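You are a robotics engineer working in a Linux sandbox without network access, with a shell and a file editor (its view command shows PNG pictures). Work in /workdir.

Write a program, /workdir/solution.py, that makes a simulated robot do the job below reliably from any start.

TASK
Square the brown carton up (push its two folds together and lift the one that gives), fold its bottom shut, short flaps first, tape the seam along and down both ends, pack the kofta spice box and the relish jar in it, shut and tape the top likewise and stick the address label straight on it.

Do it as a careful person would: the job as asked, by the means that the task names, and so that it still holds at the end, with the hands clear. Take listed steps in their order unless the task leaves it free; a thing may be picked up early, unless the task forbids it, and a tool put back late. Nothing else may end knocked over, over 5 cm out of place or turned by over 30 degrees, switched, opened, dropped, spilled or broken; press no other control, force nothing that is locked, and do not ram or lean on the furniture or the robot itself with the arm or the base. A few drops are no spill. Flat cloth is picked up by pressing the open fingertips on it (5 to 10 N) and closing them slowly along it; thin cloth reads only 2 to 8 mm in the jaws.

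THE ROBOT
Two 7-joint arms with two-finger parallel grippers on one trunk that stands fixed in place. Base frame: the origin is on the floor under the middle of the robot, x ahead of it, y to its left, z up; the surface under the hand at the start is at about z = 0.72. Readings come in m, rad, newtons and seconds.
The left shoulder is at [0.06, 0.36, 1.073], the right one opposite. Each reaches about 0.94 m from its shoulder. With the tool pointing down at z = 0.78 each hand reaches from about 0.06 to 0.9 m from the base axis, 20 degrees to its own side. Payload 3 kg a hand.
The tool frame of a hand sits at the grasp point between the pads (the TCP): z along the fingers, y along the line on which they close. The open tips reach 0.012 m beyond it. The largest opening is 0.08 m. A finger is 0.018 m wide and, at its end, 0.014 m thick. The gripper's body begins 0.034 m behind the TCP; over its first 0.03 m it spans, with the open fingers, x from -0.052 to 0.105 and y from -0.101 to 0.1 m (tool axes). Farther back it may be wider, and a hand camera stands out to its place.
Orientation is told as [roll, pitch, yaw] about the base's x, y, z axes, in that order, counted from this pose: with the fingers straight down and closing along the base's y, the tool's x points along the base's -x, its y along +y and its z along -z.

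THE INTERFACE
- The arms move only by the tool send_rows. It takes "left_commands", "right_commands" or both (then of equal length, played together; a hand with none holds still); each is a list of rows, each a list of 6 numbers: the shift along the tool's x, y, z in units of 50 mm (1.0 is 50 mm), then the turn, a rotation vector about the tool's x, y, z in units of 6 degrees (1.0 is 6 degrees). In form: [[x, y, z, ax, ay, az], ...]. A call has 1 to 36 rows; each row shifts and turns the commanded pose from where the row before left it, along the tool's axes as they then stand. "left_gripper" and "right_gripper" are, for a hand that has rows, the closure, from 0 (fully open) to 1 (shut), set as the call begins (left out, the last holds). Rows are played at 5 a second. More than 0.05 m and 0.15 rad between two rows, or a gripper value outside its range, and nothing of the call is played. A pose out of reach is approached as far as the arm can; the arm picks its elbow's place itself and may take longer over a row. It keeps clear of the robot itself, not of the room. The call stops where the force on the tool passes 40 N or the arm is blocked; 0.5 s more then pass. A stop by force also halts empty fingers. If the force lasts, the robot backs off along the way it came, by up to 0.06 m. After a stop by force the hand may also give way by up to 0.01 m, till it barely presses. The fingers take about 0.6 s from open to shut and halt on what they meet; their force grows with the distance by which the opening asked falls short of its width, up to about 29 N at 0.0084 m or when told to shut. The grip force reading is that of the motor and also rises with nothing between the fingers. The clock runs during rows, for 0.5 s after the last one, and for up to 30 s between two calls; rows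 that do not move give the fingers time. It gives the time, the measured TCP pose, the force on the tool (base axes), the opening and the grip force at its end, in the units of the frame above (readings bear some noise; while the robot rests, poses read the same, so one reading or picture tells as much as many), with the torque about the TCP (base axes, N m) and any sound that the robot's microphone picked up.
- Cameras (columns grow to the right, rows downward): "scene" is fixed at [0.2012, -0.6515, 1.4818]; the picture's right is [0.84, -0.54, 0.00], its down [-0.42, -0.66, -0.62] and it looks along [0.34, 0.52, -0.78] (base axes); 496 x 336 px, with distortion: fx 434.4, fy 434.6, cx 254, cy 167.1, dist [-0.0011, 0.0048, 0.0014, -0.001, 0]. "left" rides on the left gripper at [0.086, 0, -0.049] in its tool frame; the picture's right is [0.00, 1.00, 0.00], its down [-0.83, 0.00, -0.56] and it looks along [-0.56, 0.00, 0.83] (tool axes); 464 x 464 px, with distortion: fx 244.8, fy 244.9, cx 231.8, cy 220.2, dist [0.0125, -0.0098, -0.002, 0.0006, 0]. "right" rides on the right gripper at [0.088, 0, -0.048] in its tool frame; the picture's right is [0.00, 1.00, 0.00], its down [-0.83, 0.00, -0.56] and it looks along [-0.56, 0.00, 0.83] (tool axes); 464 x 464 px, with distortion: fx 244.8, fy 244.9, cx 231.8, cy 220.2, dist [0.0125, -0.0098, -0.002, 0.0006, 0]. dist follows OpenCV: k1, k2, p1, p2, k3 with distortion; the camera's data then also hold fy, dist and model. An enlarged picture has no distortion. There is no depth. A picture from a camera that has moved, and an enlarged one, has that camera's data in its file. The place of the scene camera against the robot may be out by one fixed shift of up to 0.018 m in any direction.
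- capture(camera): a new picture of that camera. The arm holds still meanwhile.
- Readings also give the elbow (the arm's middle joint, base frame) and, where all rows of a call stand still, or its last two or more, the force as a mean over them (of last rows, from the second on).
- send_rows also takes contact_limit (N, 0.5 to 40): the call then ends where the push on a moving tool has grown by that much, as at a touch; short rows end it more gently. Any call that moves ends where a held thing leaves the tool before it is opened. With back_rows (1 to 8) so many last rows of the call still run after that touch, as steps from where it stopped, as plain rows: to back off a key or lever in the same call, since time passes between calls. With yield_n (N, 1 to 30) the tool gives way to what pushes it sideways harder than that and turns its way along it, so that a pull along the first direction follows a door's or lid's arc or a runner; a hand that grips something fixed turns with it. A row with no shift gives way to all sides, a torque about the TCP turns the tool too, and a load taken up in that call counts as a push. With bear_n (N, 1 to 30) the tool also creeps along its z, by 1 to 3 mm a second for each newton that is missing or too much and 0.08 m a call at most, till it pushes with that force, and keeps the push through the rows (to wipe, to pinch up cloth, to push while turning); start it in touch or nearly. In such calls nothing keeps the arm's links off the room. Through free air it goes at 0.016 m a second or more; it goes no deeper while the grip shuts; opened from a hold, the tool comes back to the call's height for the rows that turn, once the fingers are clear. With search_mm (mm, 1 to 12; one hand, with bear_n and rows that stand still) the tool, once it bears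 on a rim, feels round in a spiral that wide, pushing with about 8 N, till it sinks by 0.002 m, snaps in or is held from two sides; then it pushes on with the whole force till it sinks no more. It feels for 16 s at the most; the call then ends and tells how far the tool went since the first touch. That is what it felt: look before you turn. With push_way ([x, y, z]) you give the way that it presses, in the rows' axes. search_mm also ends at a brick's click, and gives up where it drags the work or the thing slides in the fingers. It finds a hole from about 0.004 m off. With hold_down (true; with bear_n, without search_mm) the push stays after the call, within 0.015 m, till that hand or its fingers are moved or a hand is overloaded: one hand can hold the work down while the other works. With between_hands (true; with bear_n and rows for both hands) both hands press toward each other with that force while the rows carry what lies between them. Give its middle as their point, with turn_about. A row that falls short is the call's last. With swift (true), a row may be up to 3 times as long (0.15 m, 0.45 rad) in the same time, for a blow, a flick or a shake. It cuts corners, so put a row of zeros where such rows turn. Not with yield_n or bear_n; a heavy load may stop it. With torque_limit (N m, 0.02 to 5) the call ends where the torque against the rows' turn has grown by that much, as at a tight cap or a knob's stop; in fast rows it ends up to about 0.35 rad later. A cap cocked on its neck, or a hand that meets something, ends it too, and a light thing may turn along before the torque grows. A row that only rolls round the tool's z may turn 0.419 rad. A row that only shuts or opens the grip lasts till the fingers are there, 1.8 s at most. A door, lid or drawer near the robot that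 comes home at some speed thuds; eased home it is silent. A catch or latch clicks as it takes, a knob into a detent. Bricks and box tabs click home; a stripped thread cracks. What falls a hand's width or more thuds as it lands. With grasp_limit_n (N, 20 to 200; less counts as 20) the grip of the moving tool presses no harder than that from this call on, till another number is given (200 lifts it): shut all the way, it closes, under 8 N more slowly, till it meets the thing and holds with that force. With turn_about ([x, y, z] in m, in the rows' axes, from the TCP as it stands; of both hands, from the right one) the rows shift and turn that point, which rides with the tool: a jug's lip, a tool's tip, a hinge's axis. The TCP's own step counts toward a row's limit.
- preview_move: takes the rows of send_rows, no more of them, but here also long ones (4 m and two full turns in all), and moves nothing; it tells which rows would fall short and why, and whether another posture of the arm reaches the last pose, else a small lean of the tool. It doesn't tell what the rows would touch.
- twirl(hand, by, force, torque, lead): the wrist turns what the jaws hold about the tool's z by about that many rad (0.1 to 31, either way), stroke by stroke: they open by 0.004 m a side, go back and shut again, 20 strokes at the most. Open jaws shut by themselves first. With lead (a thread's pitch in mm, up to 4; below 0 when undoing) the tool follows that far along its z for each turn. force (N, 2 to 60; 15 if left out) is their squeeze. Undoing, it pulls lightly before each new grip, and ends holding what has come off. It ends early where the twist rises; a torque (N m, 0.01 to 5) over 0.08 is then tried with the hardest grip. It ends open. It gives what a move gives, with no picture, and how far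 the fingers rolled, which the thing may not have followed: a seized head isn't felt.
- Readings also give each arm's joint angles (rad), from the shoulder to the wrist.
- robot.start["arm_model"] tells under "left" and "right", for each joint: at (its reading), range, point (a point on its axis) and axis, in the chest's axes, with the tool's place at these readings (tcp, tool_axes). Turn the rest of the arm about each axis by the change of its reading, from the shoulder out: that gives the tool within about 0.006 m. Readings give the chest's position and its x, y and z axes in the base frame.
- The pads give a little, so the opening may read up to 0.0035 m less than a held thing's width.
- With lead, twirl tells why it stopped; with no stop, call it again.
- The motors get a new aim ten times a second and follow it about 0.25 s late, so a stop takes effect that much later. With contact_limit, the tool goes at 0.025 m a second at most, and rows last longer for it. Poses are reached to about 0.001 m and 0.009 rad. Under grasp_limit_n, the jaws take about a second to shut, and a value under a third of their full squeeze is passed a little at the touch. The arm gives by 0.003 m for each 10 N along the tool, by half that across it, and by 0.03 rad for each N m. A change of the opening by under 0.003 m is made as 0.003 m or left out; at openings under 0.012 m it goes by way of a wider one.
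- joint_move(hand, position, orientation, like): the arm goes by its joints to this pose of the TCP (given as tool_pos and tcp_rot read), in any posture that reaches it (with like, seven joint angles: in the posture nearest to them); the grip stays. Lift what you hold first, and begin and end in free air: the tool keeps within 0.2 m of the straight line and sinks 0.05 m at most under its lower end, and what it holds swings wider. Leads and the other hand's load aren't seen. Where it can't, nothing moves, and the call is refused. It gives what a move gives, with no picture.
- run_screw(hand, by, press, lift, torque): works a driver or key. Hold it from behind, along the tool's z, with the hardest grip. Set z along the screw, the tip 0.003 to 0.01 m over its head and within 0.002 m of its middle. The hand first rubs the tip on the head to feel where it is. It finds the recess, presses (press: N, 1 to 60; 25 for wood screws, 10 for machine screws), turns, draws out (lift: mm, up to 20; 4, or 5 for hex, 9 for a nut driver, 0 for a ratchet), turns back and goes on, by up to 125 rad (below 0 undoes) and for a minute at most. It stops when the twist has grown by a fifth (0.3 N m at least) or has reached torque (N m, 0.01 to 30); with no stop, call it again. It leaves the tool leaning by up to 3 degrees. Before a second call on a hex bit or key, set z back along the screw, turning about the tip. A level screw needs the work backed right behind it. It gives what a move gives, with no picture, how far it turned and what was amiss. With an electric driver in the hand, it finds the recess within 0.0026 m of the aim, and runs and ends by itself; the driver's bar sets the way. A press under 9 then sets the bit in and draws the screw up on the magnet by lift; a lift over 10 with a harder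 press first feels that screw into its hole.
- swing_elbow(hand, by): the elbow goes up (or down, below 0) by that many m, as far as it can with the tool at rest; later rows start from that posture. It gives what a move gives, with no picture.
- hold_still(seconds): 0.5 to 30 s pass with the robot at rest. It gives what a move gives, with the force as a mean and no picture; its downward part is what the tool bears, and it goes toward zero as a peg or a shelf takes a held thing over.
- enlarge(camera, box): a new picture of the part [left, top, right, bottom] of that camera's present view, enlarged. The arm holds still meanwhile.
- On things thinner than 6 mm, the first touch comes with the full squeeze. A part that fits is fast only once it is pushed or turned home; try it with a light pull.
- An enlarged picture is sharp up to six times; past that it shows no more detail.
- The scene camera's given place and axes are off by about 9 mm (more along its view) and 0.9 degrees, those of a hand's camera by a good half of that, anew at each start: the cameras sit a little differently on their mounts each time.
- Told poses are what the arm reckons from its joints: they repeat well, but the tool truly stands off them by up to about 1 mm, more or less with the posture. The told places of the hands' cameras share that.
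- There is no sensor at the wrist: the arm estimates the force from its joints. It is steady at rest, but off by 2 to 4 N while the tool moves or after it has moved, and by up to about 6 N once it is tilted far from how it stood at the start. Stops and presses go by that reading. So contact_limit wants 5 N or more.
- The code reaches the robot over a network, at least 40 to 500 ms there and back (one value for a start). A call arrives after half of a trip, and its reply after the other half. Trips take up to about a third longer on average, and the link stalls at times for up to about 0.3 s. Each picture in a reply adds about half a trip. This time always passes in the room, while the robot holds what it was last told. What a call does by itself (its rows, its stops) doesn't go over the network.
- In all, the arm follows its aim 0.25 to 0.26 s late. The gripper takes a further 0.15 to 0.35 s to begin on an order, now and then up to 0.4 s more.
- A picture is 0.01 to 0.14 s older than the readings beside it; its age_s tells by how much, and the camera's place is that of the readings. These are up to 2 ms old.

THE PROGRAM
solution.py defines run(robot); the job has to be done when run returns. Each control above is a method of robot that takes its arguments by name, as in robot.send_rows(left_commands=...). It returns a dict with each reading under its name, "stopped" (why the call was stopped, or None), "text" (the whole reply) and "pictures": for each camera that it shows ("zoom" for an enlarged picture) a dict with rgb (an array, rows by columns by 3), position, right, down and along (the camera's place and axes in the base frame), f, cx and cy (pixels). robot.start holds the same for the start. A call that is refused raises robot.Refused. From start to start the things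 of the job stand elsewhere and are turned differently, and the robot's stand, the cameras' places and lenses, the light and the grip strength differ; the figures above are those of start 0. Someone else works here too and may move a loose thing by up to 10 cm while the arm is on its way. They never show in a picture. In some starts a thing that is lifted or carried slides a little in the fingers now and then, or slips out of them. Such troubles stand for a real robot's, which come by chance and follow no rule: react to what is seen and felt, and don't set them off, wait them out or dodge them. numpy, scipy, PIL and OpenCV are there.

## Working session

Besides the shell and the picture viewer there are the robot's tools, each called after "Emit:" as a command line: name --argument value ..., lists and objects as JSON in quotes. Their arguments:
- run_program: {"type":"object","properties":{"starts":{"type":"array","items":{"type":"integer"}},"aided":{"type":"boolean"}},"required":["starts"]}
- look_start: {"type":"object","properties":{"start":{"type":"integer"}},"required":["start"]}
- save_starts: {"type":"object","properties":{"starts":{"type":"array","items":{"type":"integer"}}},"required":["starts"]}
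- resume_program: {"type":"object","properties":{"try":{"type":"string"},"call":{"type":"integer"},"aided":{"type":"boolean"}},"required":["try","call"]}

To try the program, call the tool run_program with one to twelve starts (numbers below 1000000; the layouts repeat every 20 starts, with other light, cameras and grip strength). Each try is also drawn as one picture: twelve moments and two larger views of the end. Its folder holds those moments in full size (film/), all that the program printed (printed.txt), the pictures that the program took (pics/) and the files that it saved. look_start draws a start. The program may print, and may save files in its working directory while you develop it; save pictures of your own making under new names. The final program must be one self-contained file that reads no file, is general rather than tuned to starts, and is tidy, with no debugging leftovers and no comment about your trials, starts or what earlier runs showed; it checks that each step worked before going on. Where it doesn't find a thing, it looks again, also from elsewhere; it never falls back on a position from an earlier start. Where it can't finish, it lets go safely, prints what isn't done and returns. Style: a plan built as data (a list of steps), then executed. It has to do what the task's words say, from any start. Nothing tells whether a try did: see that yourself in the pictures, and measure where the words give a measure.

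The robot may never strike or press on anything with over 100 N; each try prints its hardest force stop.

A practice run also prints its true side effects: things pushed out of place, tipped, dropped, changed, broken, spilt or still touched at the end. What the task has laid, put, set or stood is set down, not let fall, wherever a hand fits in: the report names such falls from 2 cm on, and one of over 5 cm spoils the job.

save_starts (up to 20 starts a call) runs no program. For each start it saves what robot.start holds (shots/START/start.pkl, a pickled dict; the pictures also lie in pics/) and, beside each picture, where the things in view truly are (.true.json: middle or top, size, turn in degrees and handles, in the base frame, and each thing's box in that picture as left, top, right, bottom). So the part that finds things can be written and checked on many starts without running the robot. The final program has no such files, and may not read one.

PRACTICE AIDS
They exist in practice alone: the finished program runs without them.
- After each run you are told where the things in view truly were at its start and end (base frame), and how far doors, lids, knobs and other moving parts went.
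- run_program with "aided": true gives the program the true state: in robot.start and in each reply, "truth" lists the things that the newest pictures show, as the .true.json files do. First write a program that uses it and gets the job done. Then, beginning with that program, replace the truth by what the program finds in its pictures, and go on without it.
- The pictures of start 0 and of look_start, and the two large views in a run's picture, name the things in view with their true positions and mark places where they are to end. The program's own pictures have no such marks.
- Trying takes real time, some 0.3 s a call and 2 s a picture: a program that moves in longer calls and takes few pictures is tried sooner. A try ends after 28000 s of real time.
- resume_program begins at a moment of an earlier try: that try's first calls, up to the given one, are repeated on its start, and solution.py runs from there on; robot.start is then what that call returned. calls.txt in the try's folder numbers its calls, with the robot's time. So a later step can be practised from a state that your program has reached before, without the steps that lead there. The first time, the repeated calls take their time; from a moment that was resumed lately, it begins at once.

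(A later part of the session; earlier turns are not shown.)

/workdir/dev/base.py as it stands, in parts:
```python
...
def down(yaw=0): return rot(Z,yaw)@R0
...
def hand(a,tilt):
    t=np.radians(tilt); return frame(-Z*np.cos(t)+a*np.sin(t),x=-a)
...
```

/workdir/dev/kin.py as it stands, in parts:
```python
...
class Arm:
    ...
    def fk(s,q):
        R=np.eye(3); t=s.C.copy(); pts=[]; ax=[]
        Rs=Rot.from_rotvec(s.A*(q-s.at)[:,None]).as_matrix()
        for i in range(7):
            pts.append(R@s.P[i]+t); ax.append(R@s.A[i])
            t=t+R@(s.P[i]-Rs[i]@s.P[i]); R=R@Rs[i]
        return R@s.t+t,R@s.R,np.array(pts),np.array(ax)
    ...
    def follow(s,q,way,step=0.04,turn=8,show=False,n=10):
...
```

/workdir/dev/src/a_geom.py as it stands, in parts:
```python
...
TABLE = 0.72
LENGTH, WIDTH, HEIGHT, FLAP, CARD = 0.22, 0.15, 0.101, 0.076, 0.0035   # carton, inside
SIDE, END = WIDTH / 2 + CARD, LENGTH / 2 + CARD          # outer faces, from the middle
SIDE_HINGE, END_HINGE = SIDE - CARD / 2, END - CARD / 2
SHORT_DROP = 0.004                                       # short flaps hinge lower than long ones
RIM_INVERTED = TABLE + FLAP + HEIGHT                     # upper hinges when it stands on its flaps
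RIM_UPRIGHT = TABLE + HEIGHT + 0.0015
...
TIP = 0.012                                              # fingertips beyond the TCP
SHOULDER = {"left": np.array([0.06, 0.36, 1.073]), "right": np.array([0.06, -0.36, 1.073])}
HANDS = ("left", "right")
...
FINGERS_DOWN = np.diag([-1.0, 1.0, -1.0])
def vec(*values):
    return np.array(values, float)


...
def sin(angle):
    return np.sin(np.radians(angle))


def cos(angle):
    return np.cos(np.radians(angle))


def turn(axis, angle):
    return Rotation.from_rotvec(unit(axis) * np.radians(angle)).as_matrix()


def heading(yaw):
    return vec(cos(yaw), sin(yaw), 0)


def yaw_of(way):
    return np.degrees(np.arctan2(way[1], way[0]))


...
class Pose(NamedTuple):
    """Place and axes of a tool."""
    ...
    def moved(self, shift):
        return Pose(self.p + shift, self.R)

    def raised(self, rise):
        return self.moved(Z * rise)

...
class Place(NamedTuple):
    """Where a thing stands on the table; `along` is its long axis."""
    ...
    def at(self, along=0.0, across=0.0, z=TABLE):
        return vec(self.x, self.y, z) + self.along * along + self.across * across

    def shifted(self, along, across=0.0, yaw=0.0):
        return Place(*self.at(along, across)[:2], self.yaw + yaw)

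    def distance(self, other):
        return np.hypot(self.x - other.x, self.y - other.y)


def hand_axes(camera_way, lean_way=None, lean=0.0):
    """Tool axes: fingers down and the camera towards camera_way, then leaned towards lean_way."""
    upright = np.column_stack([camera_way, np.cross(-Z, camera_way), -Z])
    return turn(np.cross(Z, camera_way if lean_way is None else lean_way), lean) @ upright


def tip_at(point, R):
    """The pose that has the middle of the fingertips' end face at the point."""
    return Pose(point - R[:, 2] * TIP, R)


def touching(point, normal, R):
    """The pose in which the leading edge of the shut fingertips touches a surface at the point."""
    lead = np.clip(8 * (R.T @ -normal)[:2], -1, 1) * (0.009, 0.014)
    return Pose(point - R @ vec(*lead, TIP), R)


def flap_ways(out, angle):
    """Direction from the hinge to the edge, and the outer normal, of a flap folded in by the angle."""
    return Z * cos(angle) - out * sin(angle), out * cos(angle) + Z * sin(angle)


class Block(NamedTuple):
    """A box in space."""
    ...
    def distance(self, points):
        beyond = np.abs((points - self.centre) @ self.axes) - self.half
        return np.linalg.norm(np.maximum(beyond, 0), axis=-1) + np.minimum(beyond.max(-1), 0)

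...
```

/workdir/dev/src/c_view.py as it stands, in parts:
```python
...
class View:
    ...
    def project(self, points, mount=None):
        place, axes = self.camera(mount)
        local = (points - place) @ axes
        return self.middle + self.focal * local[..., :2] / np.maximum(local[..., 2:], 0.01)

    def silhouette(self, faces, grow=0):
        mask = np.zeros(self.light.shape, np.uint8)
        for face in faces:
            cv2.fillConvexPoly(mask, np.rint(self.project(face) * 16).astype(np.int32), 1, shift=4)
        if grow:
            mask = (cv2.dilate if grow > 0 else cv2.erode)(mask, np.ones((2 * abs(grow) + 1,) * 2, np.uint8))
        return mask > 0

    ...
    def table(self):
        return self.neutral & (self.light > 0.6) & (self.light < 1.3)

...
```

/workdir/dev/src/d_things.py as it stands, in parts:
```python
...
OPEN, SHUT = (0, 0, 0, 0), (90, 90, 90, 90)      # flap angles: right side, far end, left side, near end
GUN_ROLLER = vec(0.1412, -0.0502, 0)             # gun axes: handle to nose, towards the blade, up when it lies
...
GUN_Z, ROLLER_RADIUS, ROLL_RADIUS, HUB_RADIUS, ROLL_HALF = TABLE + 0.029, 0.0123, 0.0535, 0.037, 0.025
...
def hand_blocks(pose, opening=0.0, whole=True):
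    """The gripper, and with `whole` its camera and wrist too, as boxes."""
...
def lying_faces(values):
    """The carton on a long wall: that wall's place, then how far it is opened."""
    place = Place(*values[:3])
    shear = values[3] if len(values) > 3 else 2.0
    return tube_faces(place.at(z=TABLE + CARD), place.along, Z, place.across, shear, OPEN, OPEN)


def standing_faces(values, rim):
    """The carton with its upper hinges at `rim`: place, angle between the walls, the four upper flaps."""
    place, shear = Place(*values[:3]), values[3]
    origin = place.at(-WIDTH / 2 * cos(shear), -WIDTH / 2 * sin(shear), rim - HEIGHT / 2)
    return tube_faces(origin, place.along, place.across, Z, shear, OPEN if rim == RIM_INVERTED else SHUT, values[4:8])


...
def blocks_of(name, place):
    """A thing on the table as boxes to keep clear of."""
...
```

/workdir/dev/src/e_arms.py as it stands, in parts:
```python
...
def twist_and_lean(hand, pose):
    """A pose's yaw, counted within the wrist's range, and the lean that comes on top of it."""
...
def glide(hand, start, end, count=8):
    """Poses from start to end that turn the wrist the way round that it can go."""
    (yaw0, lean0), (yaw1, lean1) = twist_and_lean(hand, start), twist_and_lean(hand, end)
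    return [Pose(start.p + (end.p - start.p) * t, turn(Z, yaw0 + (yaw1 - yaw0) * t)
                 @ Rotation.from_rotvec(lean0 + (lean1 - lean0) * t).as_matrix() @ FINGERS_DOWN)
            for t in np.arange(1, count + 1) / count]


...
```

View /tmp/m.png

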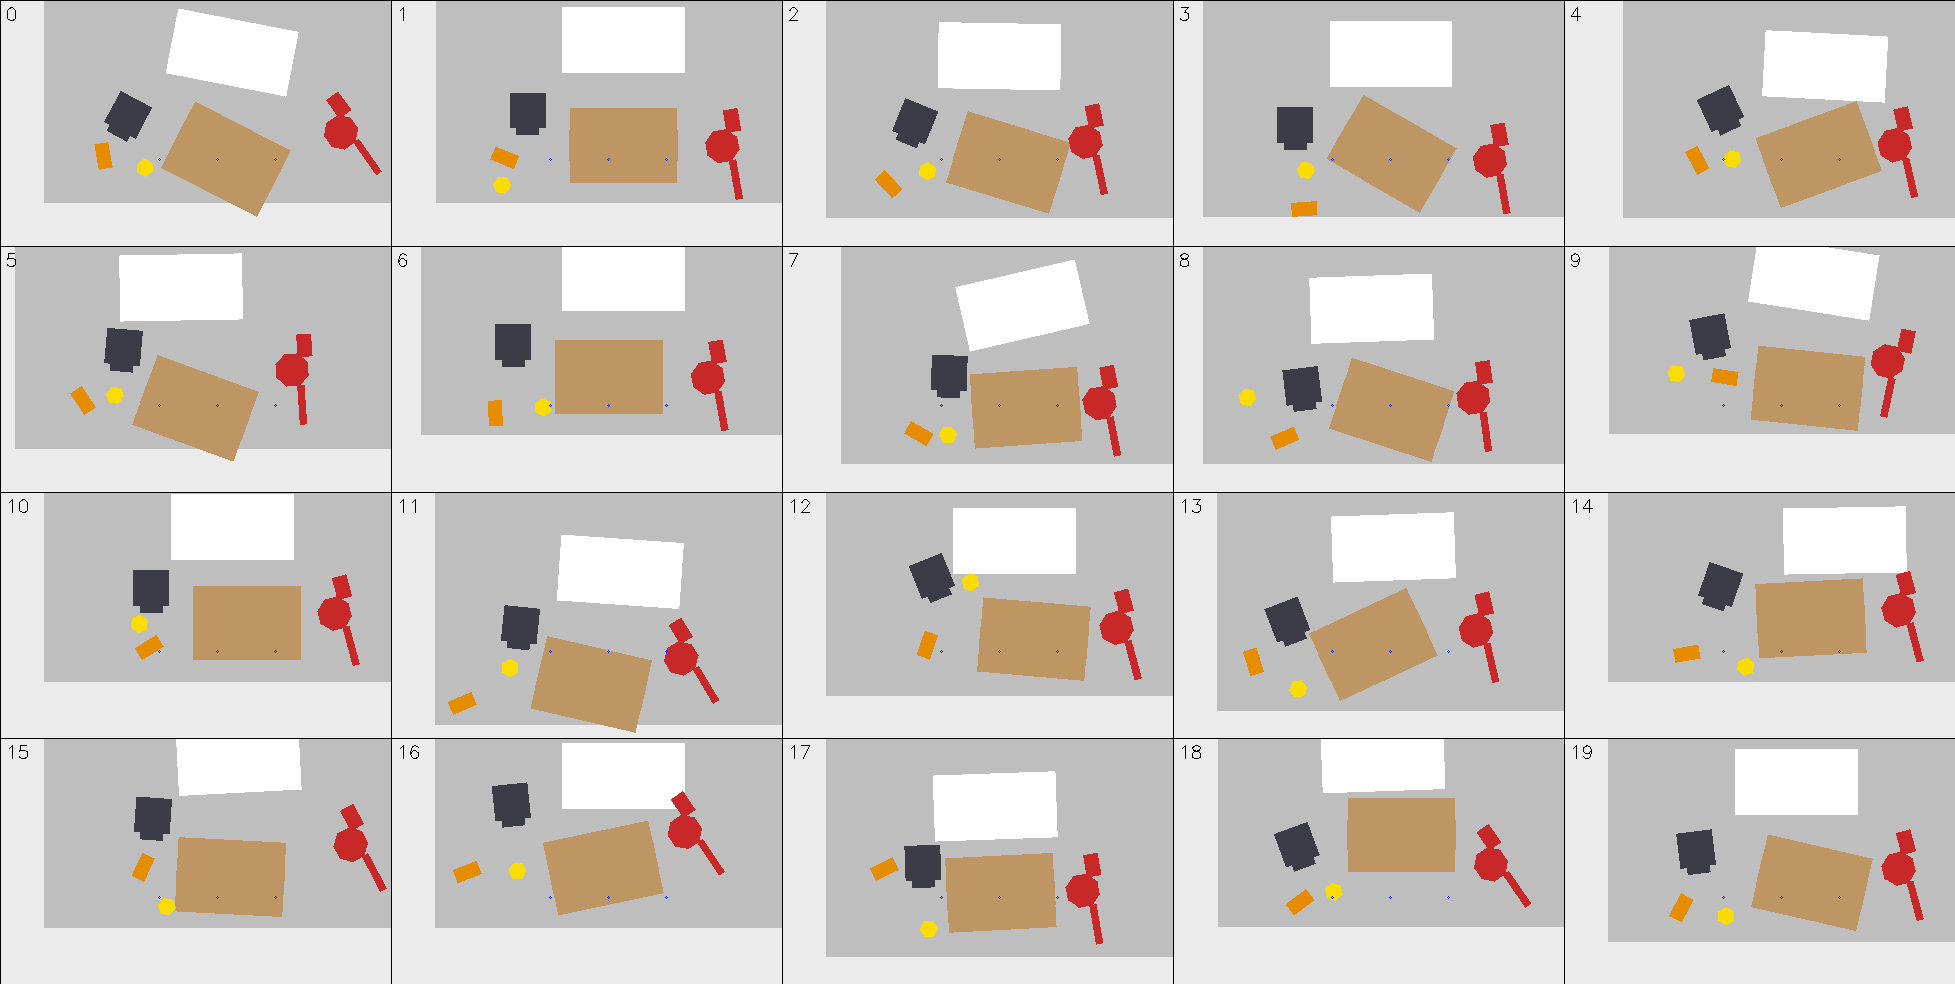

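```bash
cd /workdir/runs; cut -c1-150 050_start21/printed.txt | head -32; echo; cut -c1-150 051_start21/printed.txt | head -30; echo; cut -c1-200 057_start21/printed.txt | head -16
```

```text
[ 0.5784 -0.1523  0.897 ] 575 -229 846 y0 t90 w87 b 90 90 90 90 t 0 -0 ? 2 FL -2 2 -4 FR 0 0 3
 ro 491 -152 906 | c 575 -229 846 | flaps 90 90 | F -2 2 -2 T [ 0.3 -0.4 -0.5] w 0.0227 ['heard: rip, rip, rip']
 gun in tool [-30.2  18.9  -3.8] [63.5 -2.7 -4. ] pivot 0.1 0.0 90 0.0227
575 -229 846 y0 t90 w87 b 90 90 90 90 t 0 -0 0 2 FL -1 1 -1 FR -1 2 -1
575 -230 846 y0 t90 w87 b 90 90 90 90 t 0 -0 1 1 FL -4 3 10 FR -1 1 -1
 ro 463 -152 908 | c 575 -230 846 | flaps 90 90 | F -1 2 0 T [ 0.2 -0.6 -0.4] w 0.0221 ['heard: rip']
round ro 441 -152 888 | c 575 -230 846 | flaps 90 90 | F -4 2 -5 T [ 0.3 -0.2 -0.6] w 0.0221 []
 gun in tool [-30.4  17.2  -3.6] [62.4  0.4 -2.7] pivot -0.5 0.0 90 0.0221
-0.13 ro 444 -152 887 | c 575 -230 846 | flaps 90 90 | F -4 2 -5 T [ 0.2 -0.1 -0.6] w 0.0221 []
-0.1285 ro 445 -152 888 | c 575 -230 846 | flaps 90 90 | F -4 2 -6 T [ 0.2 -0.2 -0.6] w 0.0221 []
-0.127 ro 447 -152 887 | c 575 -230 846 | flaps 90 90 | F -5 1 -6 T [ 0.1 -0.2 -0.8] w 0.0221 []
-0.1255 ro 448 -152 888 | c 575 -230 846 | flaps 90 90 | F -4 1 -7 T [ 0.3 -0.3 -0.6] w 0.0221 []
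-0.124 ro 450 -152 888 | c 575 -230 846 | flaps 90 90 | F -2 1 -4 T [ 0.2 -0.3 -0.5] w 0.0221 []
-0.1225 ro 451 -152 887 | c 575 -230 846 | flaps 90 90 | F -4 2 -5 T [ 0.4 -0.1 -0.5] w 0.0221 []
-0.121 ro 451 -152 887 | c 575 -230 846 | flaps 90 90 | F -6 -0 -4 T [ 0.5  0.1 -0.5] w 0.0221 ['heard: rip']
-0.02 ro 452 -152 877 | c 575 -230 846 | flaps 90 90 | F -7 1 -3 T [ 0.2  0.1 -0.6] w 0.0221 ['heard: rip']
-0.03 ro 452 -152 867 | c 575 -230 846 | flaps 90 90 | F -7 2 -1 T [-0.   0.2 -0.7] w 0.0221 []
-0.045 ro 452 -152 852 | c 575 -230 846 | flaps 90 90 | F -7 0 -3 T [ 0.2  0.4 -0.6] w 0.0221 ['heard: rip']
-0.06 ro 452 -152 837 | c 575 -230 846 | flaps 90 90 | F -6 3 -3 T [-0.1  0.4 -0.5] w 0.0221 []
-0.08 ro 452 -152 817 | c 575 -230 846 | flaps 90 90 | F -5 0 -3 T [ 0.1  0.3 -0.4] w 0.0221 []
40 ro 452 -152 819 | c 575 -230 846 | flaps 90 90 | F -4 1 -6 T [ 0.4 -0.  -0.7] w 0.0221 []
48 ro 449 -151 818 | c 579 -230 846 | flaps 90 90 | F -13 2 -2 T [ 0.4  0.3 -0.8] w 0.0221 []
54 ro 449 -151 819 | c 588 -230 846 | flaps 90 90 | F -11 0 0 T [ 0.2  0.2 -0.4] w 0.0221 []
60 ro 448 -150 819 | c 600 -232 846 | flaps 90 90 | F -16 -1 4 T [ 0.3  0.2 -0.6] w 0.0221 []
 gun in tool [-30.4  16.7  -3.8] [63.2  1.6 -2. ] pivot -1.1 -1.0 89 0.0221
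off ro 429 -152 937 | c 600 -232 846 | flaps 90 90 | F -6 0 -9 T [ 0.3  0.5 -0.6] w 0.0243 ['heard: snap']
 ro 527 -452 995 | c 599 -231 846 | flaps 90 90 | F -3 1 -4 T [ 0.1  0.  -0.5] w 0.0218 []

[ 0.5784 -0.1533  0.897 ] 575 -230 846 y0 t90 w87 b 90 90 90 90 t 0 ? ? ? FL -4 -0 14 FR -2 -0 -3
 ro 711 -152 846 | c 575 -230 846 | flaps 90 90 | F -1 2 -4 T [ 0.5 -0.2 -0.3] w 0.0221 []
0.0 ro 704 -152 847 | c 575 -230 846 | flaps 90 90 | F 2 0 -4 T [ 0.5 -0.5 -0.2] w 0.0221 []
-0.0015 ro 704 -152 846 | c 575 -230 846 | flaps 90 90 | F 2 1 -4 T [ 0.4 -0.6 -0.2] w 0.0221 []
-0.003 ro 704 -152 846 | c 575 -230 846 | flaps 90 90 | F 3 1 -4 T [ 0.4 -0.9 -0.3] w 0.0221 []
-0.0045 ro 703 -152 846 | c 575 -230 846 | flaps 90 90 | F 3 1 -3 T [ 0.4 -1.  -0.2] w 0.0221 []
-0.006 ro 702 -152 846 | c 575 -230 846 | flaps 90 90 | F 5 -1 -3 T [ 0.3 -0.9 -0. ] w 0.0221 []
-0.0075 ro 700 -152 846 | c 575 -230 846 | flaps 90 90 | F 4 1 -4 T [ 0.3 -1.1 -0.1] w 0.0224 []
-0.009 ro 698 -152 846 | c 575 -230 846 | flaps 90 90 | F 4 0 -4 T [ 0.2 -1.  -0.2] w 0.0224 []
-0.0105 ro 697 -152 847 | c 575 -230 846 | flaps 90 90 | F 4 0 -4 T [ 0.3 -1.  -0.2] w 0.0227 []
-0.012 ro 695 -152 847 | c 575 -230 846 | flaps 90 90 | F 4 1 -5 T [ 0.3 -0.9 -0.3] w 0.0227 []
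-0.0135 ro 694 -152 847 | c 575 -230 846 | flaps 90 90 | F 4 1 -4 T [ 0.2 -1.  -0.3] w 0.023 []
-0.04 ro 690 -152 857 | c 575 -230 846 | flaps 90 90 | F 4 -0 -5 T [ 0.4 -0.9 -0.6] w 0.0234 ['heard: rip']
-0.03 ro 689 -152 866 | c 575 -230 846 | flaps 90 90 | F 2 0 -7 T [ 0.4 -0.9 -0.7] w 0.0234 ['heard: rip']
-0.02 ro 690 -152 877 | c 575 -230 846 | flaps 90 90 | F 2 1 -6 T [ 0.4 -0.8 -0.7] w 0.0234 []
-0.008 ro 689 -152 888 | c 575 -230 846 | flaps 90 90 | F 2 1 -6 T [ 0.4 -0.8 -0.6] w 0.0234 []
round ro 681 -152 918 | c 575 -230 846 | flaps 90 90 | F 0 0 -4 T [ 0.3 -0.3 -0.1] w 0.0221 []
0.016 ro 682 -152 914 | c 575 -230 846 | flaps 90 90 | F -3 2 1 T [ 0.2 -0.1 -0.5] w 0.0221 ['heard: rip']
left away ro 682 -153 914 | c 575 -229 846 | flaps 90 90 | F -2 -0 -0 T [ 0.2 -0.3 -0.5] w 0.0221 []
 ro 671 -152 910 | c 575 -230 846 | flaps 90 90 | F 1 1 5 T [ 0.3 -0.9 -0.2] w 0.0224 []
 ro 581 -152 910 | c 575 -230 846 | flaps 90 90 | F -0 2 3 T [ 0.2 -0.7 -0.4] w 0.0224 ['heard: rip, rip']
90 ro 577 -152 910 | c 575 -230 846 | flaps 90 90 | F -4 2 -0 T [ 0.  -0.  -0.4] w 0.0221 ['heard: rip, rip']
110 ro 577 -153 911 | c 575 -230 846 | flaps 90 90 | F -1 1 -2 T [ 0.1 -0.  -0.3] w 0.0221 []
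120 ro 577 -152 912 | c 575 -230 846 | flaps 90 90 | F -1 -1 0 T [ 0.1  0.  -0.2] w 0.0221 ['heard: rip']
130 ro 577 -152 912 | c 575 -230 846 | flaps 90 90 | F -4 -0 3 T [-0.  -0.1 -0.5] w 0.0221 []
136 ro 580 -150 921 | c 575 -228 846 | flaps 90 90 | F 2 0 23 T [ 0.2  0.2 -0.5] w 0.0221 []
142 ro 579 -151 915 | c 554 -225 846 | flaps 90 90 | F 4 1 10 T [ 0.1  0.1 -0.2] w 0.0243 []
148 ro 578 -151 913 | c 537 -225 846 | flaps 90 90 | F -3 1 1 T [ 0.2  0.3 -0.5] w 0.0246 []
lift ro 579 -152 957 | c 537 -225 846 | flaps 90 90 | F -2 -1 -6 T [ 0.5 -0.6 -0.4] w 0.0237 ['heard: snap']
 ro 576 -452 997 | c 537 -225 846 | flaps 90 90 | F -1 3 -4 T [ 0.2 -0.2 -0.4] w 0.0237 []

pre 599 -231 846 y4 t90 w87 b 90 ? 90 90 t 0 -0 0 1 FL -4 3 -2 FR -3 2 -0  l:0.52j5 r:0.98j4
 sq 600 -232 846 y3 t90 w87 b 90 ? 90 90 t 0 -0 0 0 FL -6 16 1 FR -2 -11 -1
 turned 585 -236 845 y-106 t91 w87 b 90 ? 90 90 t 0 -0 0 0 FL -8 13 -2 FR 1 -9 0  l:0.25j5 r:0.91j2
 down 586 -236 837 y115 t89 w87 b 90 ? 90 90 t 0 0 0 0 FL -9 12 5 FR 4 -11 3
 off 584 -234 833 y115 t87 w87 b 90 ? 90 90 t 0 0 0 0 FL -3 3 -1 FR -3 2 -1 [0.771, 0.525, -0.138, 2.279, 2.611, 1.178, 0.234] [-0.082, 0.866, -0.103, 1.621, 1.059, 1.869, 0.517]
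re  l:-0.00j5 r:0.88j2
 sq 585 -234 835 y115 t88 w87 b 90 ? 90 90 t 0 0 0 0 FL -13 18 5 FR 5 -12 1
 turned 555 -250 780 y-156 t91 w88 b 90 ? 90 90 t 0 0 0 0 FL -10 14 -2 FR 3 -8 0  l:0.28j5 r:0.80j2
 down 554 -250 772 y-156 t90 w88 b 90 ? 90 90 t 0 0 0 0 FL -13 16 6 FR 2 -11 8
 off 554 -250 772 y-156 t90 w88 b 90 ? 90 90 t 0 0 0 0 FL -1 4 -2 FR -2 4 1 [0.428, 0.703, 0.209, 2.213, 2.574, 1.176, 0.012] [-0.099, 0.974, -0.094, 1.609, 1.031, 1.817, 0.435]
free 554 -250 772 y-156 t90 w88 b 90 ? 90 90 t 0 0 0 0 FL -3 3 -0 FR -2 3 0  l:0.33j5 r:1.13j2
554 -250 772 y-156 t90 w88 b 90 ? 90 90 t 0 0 0 0 FL -0 1 -0 FR 1 0 -2  l:0.88j4 r:0.87j4 (array([ 0.5198, -0.1812,  0.772 ]), array([ 0.9135,  0.4067, -0.    ]), array([-0.4067,  0.9135,  0.    ]))
```

```bash
cd /workdir/dev; python - <<'E'
s=open('src/c_view.py').read()
s=s.replace('''        for face in faces:
            cv2.fillConvexPoly(mask, np.rint(self.project(face) * 16).astype(np.int32), 1, shift=4)
        if grow:''','''        for face in faces:
            if ((face - self.told_place) @ self.told_axes[:, 2]).min() > 0.015:
                cv2.fillConvexPoly(mask, np.rint(self.project(face) * 16).astype(np.int32), 1, shift=4)
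        if grow:''')
open('src/c_view.py','w').write(s)
E
git init -q /workdir/dev 2>/dev/null; mv src/f_scene.py src/h_scene.py
cat > src/f_poses.py <<'E'

# ---------------------------------------------------------------- where the hands go

GUN_GRIP = Pose(vec(-0.032, -0.0172, -0.003), FINGERS_DOWN)      # the hand, in the gun's axes


def pitched(way, pitch):
    """Tool axes with the fingers pointing that way and down by the pitch, one above the other."""
    return hand_axes(np.cross(Z, way), -way, 90 - pitch)


def squaring(flat, angle, push, lift=0.0):
    """The fingertips at the two folds of the carton when it is opened by the angle."""
    base = flat.shifted(np.interp(angle, (30, 50, 90), (0, 0.04, 0.085)))
    behind = CARD * sin(angle)
    if angle > 45:                                               # the rising wall must miss the left gripper
        behind = max(behind, 0.038 + CARD * sin(angle) - (0.059 - CARD * cos(angle)) * cos(angle) / sin(angle))
    low = np.interp(angle, (15, 30, 50), (0.003, 0.0045, 0.006))
    left = base.at(push - LENGTH / 2 - behind, 0, TABLE + low)
    right = base.at(LENGTH / 2 + WIDTH * cos(angle) - push, 0, TABLE + CARD + WIDTH * sin(angle) + lift)
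    return [Pose(point - R @ vec(-0.009, 0, TIP), R)
            for point, R in ((left, hand_axes(-flat.along, lean=5)), (right, hand_axes(flat.along, lean=4)))]


def roof_pinch(lying, shear):
    """The left hand round the edge of the lying carton's uppermost bottom flap."""
    edge = lying.at(WIDTH * cos(shear), -HEIGHT / 2 - FLAP, TABLE + 1.5 * CARD + WIDTH * sin(shear))
    R = pitched(lying.across, 45)
    return Pose(edge + R @ vec(0, 0.011, 0.010), R)


def side_pinch(carton):
    """The left hand round the upright long flap of the inverted carton."""
    return Pose(carton.at(0, SIDE_HINGE, RIM_INVERTED + FLAP - 0.012), hand_axes(-carton.along))


class Flap(NamedTuple):
    """An upper flap: the middle of its hinge and the way out of the carton."""
    hinge: np.ndarray
    out: np.ndarray

    @classmethod
    def long(cls, carton, rim, side):
        return cls(carton.at(0, side * SIDE_HINGE, rim), carton.across * side)

    @classmethod
    def short(cls, carton, rim, end):
        return cls(carton.at(end * END_HINGE, 0, rim - SHORT_DROP), carton.along * end)

    def on_edge(self, angle, R, push=0.0015):
        """The fingertips' end face on the flap's edge."""
        way, _ = flap_ways(self.out, angle)
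        return tip_at(self.hinge + way * FLAP + self.out * CARD / 2 + R[:, 2] * push, R)

    def on_face(self, angle, radius, R, face=1, gap=0.0):
        """A fingertip on the flap's outer (1) or inner (-1) face."""
        way, normal = flap_ways(self.out, angle)
        return touching(self.hinge + way * radius + face * normal * (CARD / 2 + gap), face * normal, R)

    def beside_edge(self, angle, gap=0.0):
        """The side of the upright fingers against the flap's edge."""
        way, _ = flap_ways(self.out, angle)
        return Pose(self.hinge + way * FLAP + self.out * (0.011 + gap), hand_axes(self.out))


def gun_on(carton, rim, along, up, pitch, grip=GUN_GRIP):
    """The right hand when the gun's roller is at that place over the seam, its handle raised by the pitch."""
    nose = carton.along * cos(pitch) - Z * sin(pitch)
    axes = np.column_stack([nose, np.cross(-carton.across, nose), -carton.across])
    return Pose(carton.at(along, 0, rim + up) + axes @ (grip.p - GUN_ROLLER), axes @ grip.R)


def gun_blocks(hand, grip=GUN_GRIP):
    """The gun in the hand, as boxes."""
    axes = hand.R @ grip.R.T
    origin = hand.p - axes @ grip.p - axes @ (Z * GUN_Z)
    return [Block(origin + axes @ b.centre, axes @ b.axes, b.half) for b in blocks_of("gun", Place(0, 0))]


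def squeezing(pivot, roll, push):
    """Both hands, nearly level, pressing on the long walls at the pivot (a place and its height)."""
    place, z = pivot
    up = turn(place.across, roll) @ Z
    poses = []
    for out in (place.across, -place.across):
        fingers = -out * cos(8) - up * sin(8)
        camera = up * cos(8) - out * sin(8)
        R = np.column_stack([camera, np.cross(fingers, camera), fingers])
        poses.append(Pose(place.at(z=z) + out * (SIDE - push) - R @ vec(-0.009, 0, TIP), R))
    return poses


def quarter_turn(start, end, corner, push=0.006):
    """The squeezed carton turned by 90 degrees, its lowest edge (along, below the pivot) just over the table."""
    pairs = [squeezing(start, -90, push)]
    for angle in np.linspace(0, 90, 16):
        place = Place(*(vec(*start[0]) + (vec(*end[0]) - start[0]) * angle / 90))
        pairs.append(squeezing((place, TABLE + 0.01 + corner[0] * sin(angle) + corner[1] * cos(angle)), angle - 90, push))
    return pairs + [squeezing(end, 0, push)]


def flip_turns(carton, goal):
    """Start, end and lowest edge of the two quarter turns that bring the inverted carton upright at the goal."""
    midway = goal._replace(yaw=min(goal.yaw, 12))
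    return [((carton.shifted(-0.035), TABLE + 0.13), (midway.shifted(0.04), TABLE + END + 0.035), (END + 0.035, 0.13)),
            ((midway.shifted(0.002), TABLE + END + 0.02), (goal.shifted(0.02), TABLE + 0.087), (0.087, END + 0.02))]


def upright_grasps(name, place):
    """Ways to take the jar or the box with the fingers straight down."""
    if name == "jar":
        return [Pose(place.at(z=TABLE + 0.055), hand_axes(heading(yaw))) for yaw in range(0, 360, 20)]
    return [Pose(place.at(along, 0, TABLE + 0.037), hand_axes(place.along * end))
            for along in (0, -0.015, 0.015) for end in (1, -1)]


def packing_grasp(name, place, camera_way, floor=0.0):
    """The hand on the jar or the box, leaning so that it can reach the carton's floor."""
    ahead, z, lean = (0.0, 0.052, 37) if name == "jar" else (0.005, 0.033, 34)
    return Pose(place.at(z=TABLE + floor + z) + camera_way * ahead, hand_axes(camera_way, lean=-lean))


def packing_grasps(name, place):
    ways = [heading(yaw) for yaw in range(0, 360, 20)] if name == "jar" else [place.along, -place.along]
    return [packing_grasp(name, place, way) for way in ways]


# ---------------------------------------------------------------- room to work in

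def hand_points(poses, opening=0.0):
    points = np.concatenate([block.points() for block in hand_blocks(Pose(np.zeros(3), np.eye(3)), opening)])
    return np.concatenate([pose.p + points @ pose.R.T for pose in poses])


def face_points(faces):
    u, v = np.reshape(np.meshgrid(*[np.linspace(0, 1, 14)] * 2), (2, -1, 1))
    return np.concatenate([face[0] + u * (face[1] - face[0]) + v * (face[3] - face[0]) for face in faces])


def underside(*clouds):
    """The lowest of the points over each bit of the table."""
    points = np.concatenate(clouds)
    points = points[np.argsort(points[:, 2])]
    _, first = np.unique(np.floor(points[:, :2] / 0.012) @ (1, 1000), return_index=True)
    return points[first]


def placed(points, place):
    return place.at(z=0) + points @ place.axes.T


def clearance(points, blocks):
    return min(block.distance(points).min() for block in blocks)


def reach_margin(hand, poses):
    """How far the poses stay within the arm's reach and the wrist's turn; below zero where they don't."""
    margins = []
    for pose in poses:
        stretch = np.linalg.norm(pose.p - pose.R[:, 2] * 0.21 - SHOULDER[hand])
        twist = twist_and_lean(hand, pose)[0] - yaw_of(pose.p - SHOULDER[hand]) - (45 if hand == "right" else -45)
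        margins += [stretch - 0.32, 0.775 - stretch, (155 - abs(twist)) / 1000]
    return min(margins)


def squaring_room():
    """What the hands and the carton sweep through while it is squared and stood up, in the flat carton's axes."""
    flat = Place(0, 0)
    lying = flat.shifted(0.085)
    pinch = roof_pinch(lying, 88)
    hands = [pose for angle in (2, 15, 30, 50, 90) for pose in squaring(flat, angle, -0.01)]
    return underside(hand_points(hands + [pinch, pinch.moved(-Y * 0.045)], 0.056),
                     face_points(lying_faces(flat) + lying_faces((*lying, 110)) + lying_faces((*lying, 137))))


def working_room():
    """The same for all that is done to the standing carton, in its axes."""
    carton = Place(0, 0)
    hands = [pose for turn_ in flip_turns(carton, carton) for pair in quarter_turn(*turn_, -0.015)[::2] for pose in pair]
    hands += squeezing(flip_turns(carton, carton)[1][1], 0, -0.015)
    guns = [gun_on(carton, RIM_UPRIGHT, along, -0.06, pitch) for along, pitch in ((0.14, 92), (-0.135, 30), (-0.135, 58))]
    return underside(hand_points(hands, 0.048), hand_points(guns, 0.022),
                     *[block.points() for pose in guns for block in gun_blocks(pose)],
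                     *[face_points(standing_faces((0, 0, yaw, shear, *OPEN), RIM_INVERTED))
                       for yaw, shear in ((0, 90), (-55, 90), (-110, 75))])
E
cat > k11.py <<'E'
from lib import *
import kin
AR={h:kin.Arm(h) for h in HANDS}
def fol(h,way,q=None):
    a=AR[h]; q=a.q0 if q is None else q; p,R=a.fk(q)[:2]
    q,_,_=a.follow(q,glide(h,Pose(p,R),way[0].raised(.15)))
    q,w,e=a.follow(q,way); return f"{w[0]:.2f}j{w[1]}@{w[2]}"+(f'E{e}' if e>.002 else '')
for x,y in ((.46,-.1),(.46,-.2),(.5,-.1),(.5,-.2),(.5,-.26),(.56,-.14),(.62,-.1),(.62,-.2)):
  for psi in (15,25,35):
    c=Place(x,y,psi); s=f'{x} {y} {psi}: '
    for rim in (RIM_INVERTED,RIM_UPRIGHT):
        way=[gun_on(c,rim,*a) for a in ((.14,.04,92),(.13,-.06,92),(.12,.02,90),(.1,.01,50),(-.1,.01,35),(-.135,-.01,30),(-.13,-.06,30),(-.13,-.06,58))]
        s+=' tape '+fol('right',way)+f' {reach_margin("right",way):.2f}'
    t=flip_turns(c,c); prs=quarter_turn(*t[0])[::3]+quarter_turn(*t[1])[::3]+quarter_turn(*t[1])[-1:]
    s+=' flip '+fol('left',[p[0] for p in prs])+' '+fol('right',[p[1] for p in prs])
    w=[side_pinch(Place(x,y,-90)),side_pinch(c)]; s+=' pinch '+fol('left',w)+f' {reach_margin("left",w):.2f}'
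    print(s)
E
python k11.py
```

```text
0.46 -0.1 15:  tape 0.00j4@4E0.019 -0.11 tape 0.00j4@5E0.015 -0.08 flip 0.21j5@0 0.50j4@0 pinch 0.82j4@1 0.05
0.46 -0.1 25:  tape 0.04j4@5 -0.06 tape 0.10j4@5 -0.03 flip 0.01j5@0 0.67j4@0 pinch 0.80j4@1 0.04
0.46 -0.1 35:  tape 0.23j4@5 -0.01 tape 0.27j4@5 0.02 flip 0.00j5@0 0.68j4@6 pinch 0.62j7@1 0.03
0.46 -0.2 15:  tape 0.00j4@5 -0.09 tape 0.03j4@5 -0.05 flip 0.05j5@0 0.59j4@0 pinch 0.91j7@1 0.03
0.46 -0.2 25:  tape 0.17j4@5 -0.03 tape 0.21j4@5 -0.00 flip 0.07j5@0 0.73j4@7 pinch 0.73j7@1 0.03
0.46 -0.2 35:  tape 0.37j4@5 0.03 tape 0.39j4@5 0.03 flip 0.00j2@0E0.0888 0.74j4@6 pinch 0.56j7@1 0.02
0.5 -0.1 15:  tape 0.00j4@5 -0.08 tape 0.06j4@5 -0.04 flip 0.29j5@0 0.63j4@0 pinch 0.92j4@1 0.05
0.5 -0.1 25:  tape 0.15j4@5 -0.02 tape 0.21j4@5 0.00 flip 0.00j5@0 0.79j4@7 pinch 0.87j7@1 0.04
0.5 -0.1 35:  tape 0.35j4@5 0.02 tape 0.38j4@5 0.02 flip 0.01j5@0 0.80j4@6 pinch 0.68j7@1 0.03
0.5 -0.2 15:  tape 0.08j4@5 -0.05 tape 0.13j4@5 -0.02 flip 0.13j5@0 0.71j4@0 pinch 0.76j4@0 0.01
0.5 -0.2 25:  tape 0.27j4@5 0.01 tape 0.31j4@5 0.02 flip 0.03j5@0 0.85j4@7 pinch 0.76j4@0 0.01
0.5 -0.2 35:  tape 0.47j4@5 0.03 tape 0.50j4@5 0.03 flip 0.00j2@0E0.0915 0.79j2@12 pinch 0.63j7@1 0.01
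0.5 -0.26 15:  tape 0.19j4@5 -0.02 tape 0.23j4@5 0.00 flip 0.06j5@0 0.79j4@0 pinch 0.00j4@1E0.0824 -0.04
0.5 -0.26 25:  tape 0.38j4@5 0.03 tape 0.41j4@5 0.03 flip 0.07j5@0 0.85j2@12 pinch 0.00j4@1E0.0856 -0.04
0.5 -0.26 35:  tape 0.59j4@6 0.03 tape 0.61j4@5 0.03 flip 0.00j2@0E0.0865 0.76j2@12 pinch 0.00j4@1E0.0868 -0.04
0.56 -0.14 15:  tape 0.17j4@5 -0.01 tape 0.23j4@5 0.01 flip 0.33j5@0 0.84j4@0 pinch 0.74j4@0 0.01
0.56 -0.14 25:  tape 0.36j4@5 0.02 tape 0.40j4@5 0.01 flip 0.03j5@0 0.76j2@12 pinch 0.74j4@0 0.01
0.56 -0.14 35:  tape 0.37j7@0 -0.01 tape 0.46j2@1 -0.01 flip 0.04j5@0 0.64j2@12 pinch 0.74j4@0 0.01
0.62 -0.1 15:  tape 0.00j4@1E0.3668 -0.02 tape 0.35j2@1 -0.02 flip 0.49j5@0 0.73j2@12 pinch 0.63j4@0 -0.02
0.62 -0.1 25:  tape 0.00j4@3E0.326 -0.05 tape 0.00j4@3E0.3137 -0.05 flip 0.20j5@0 0.60j2@12 pinch 0.63j4@0 -0.02
0.62 -0.1 35:  tape 0.12j2@1E0.0432 -0.07 tape 0.05j2@1E0.0495 -0.07 flip 0.02j5@0 0.39j2@12 pinch 0.63j4@0 -0.02
0.62 -0.2 15:  tape 0.36j7@0 -0.01 tape 0.43j2@1 -0.01 flip 0.36j5@0 0.71j2@12 pinch 0.42j4@1E0.0441 -0.08
0.62 -0.2 25:  tape 0.00j4@3E0.3091 -0.04 tape 0.06j2@1E0.0145 -0.04 flip 0.05j5@0 0.57j2@12 pinch 0.43j4@0E0.0441 -0.08
0.62 -0.2 35:  tape 0.12j2@1E0.032 -0.06 tape 0.00j4@3E0.2375 -0.06 flip 0.03j2@5 0.34j2@12 pinch 0.43j4@1E0.0441 -0.08
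```

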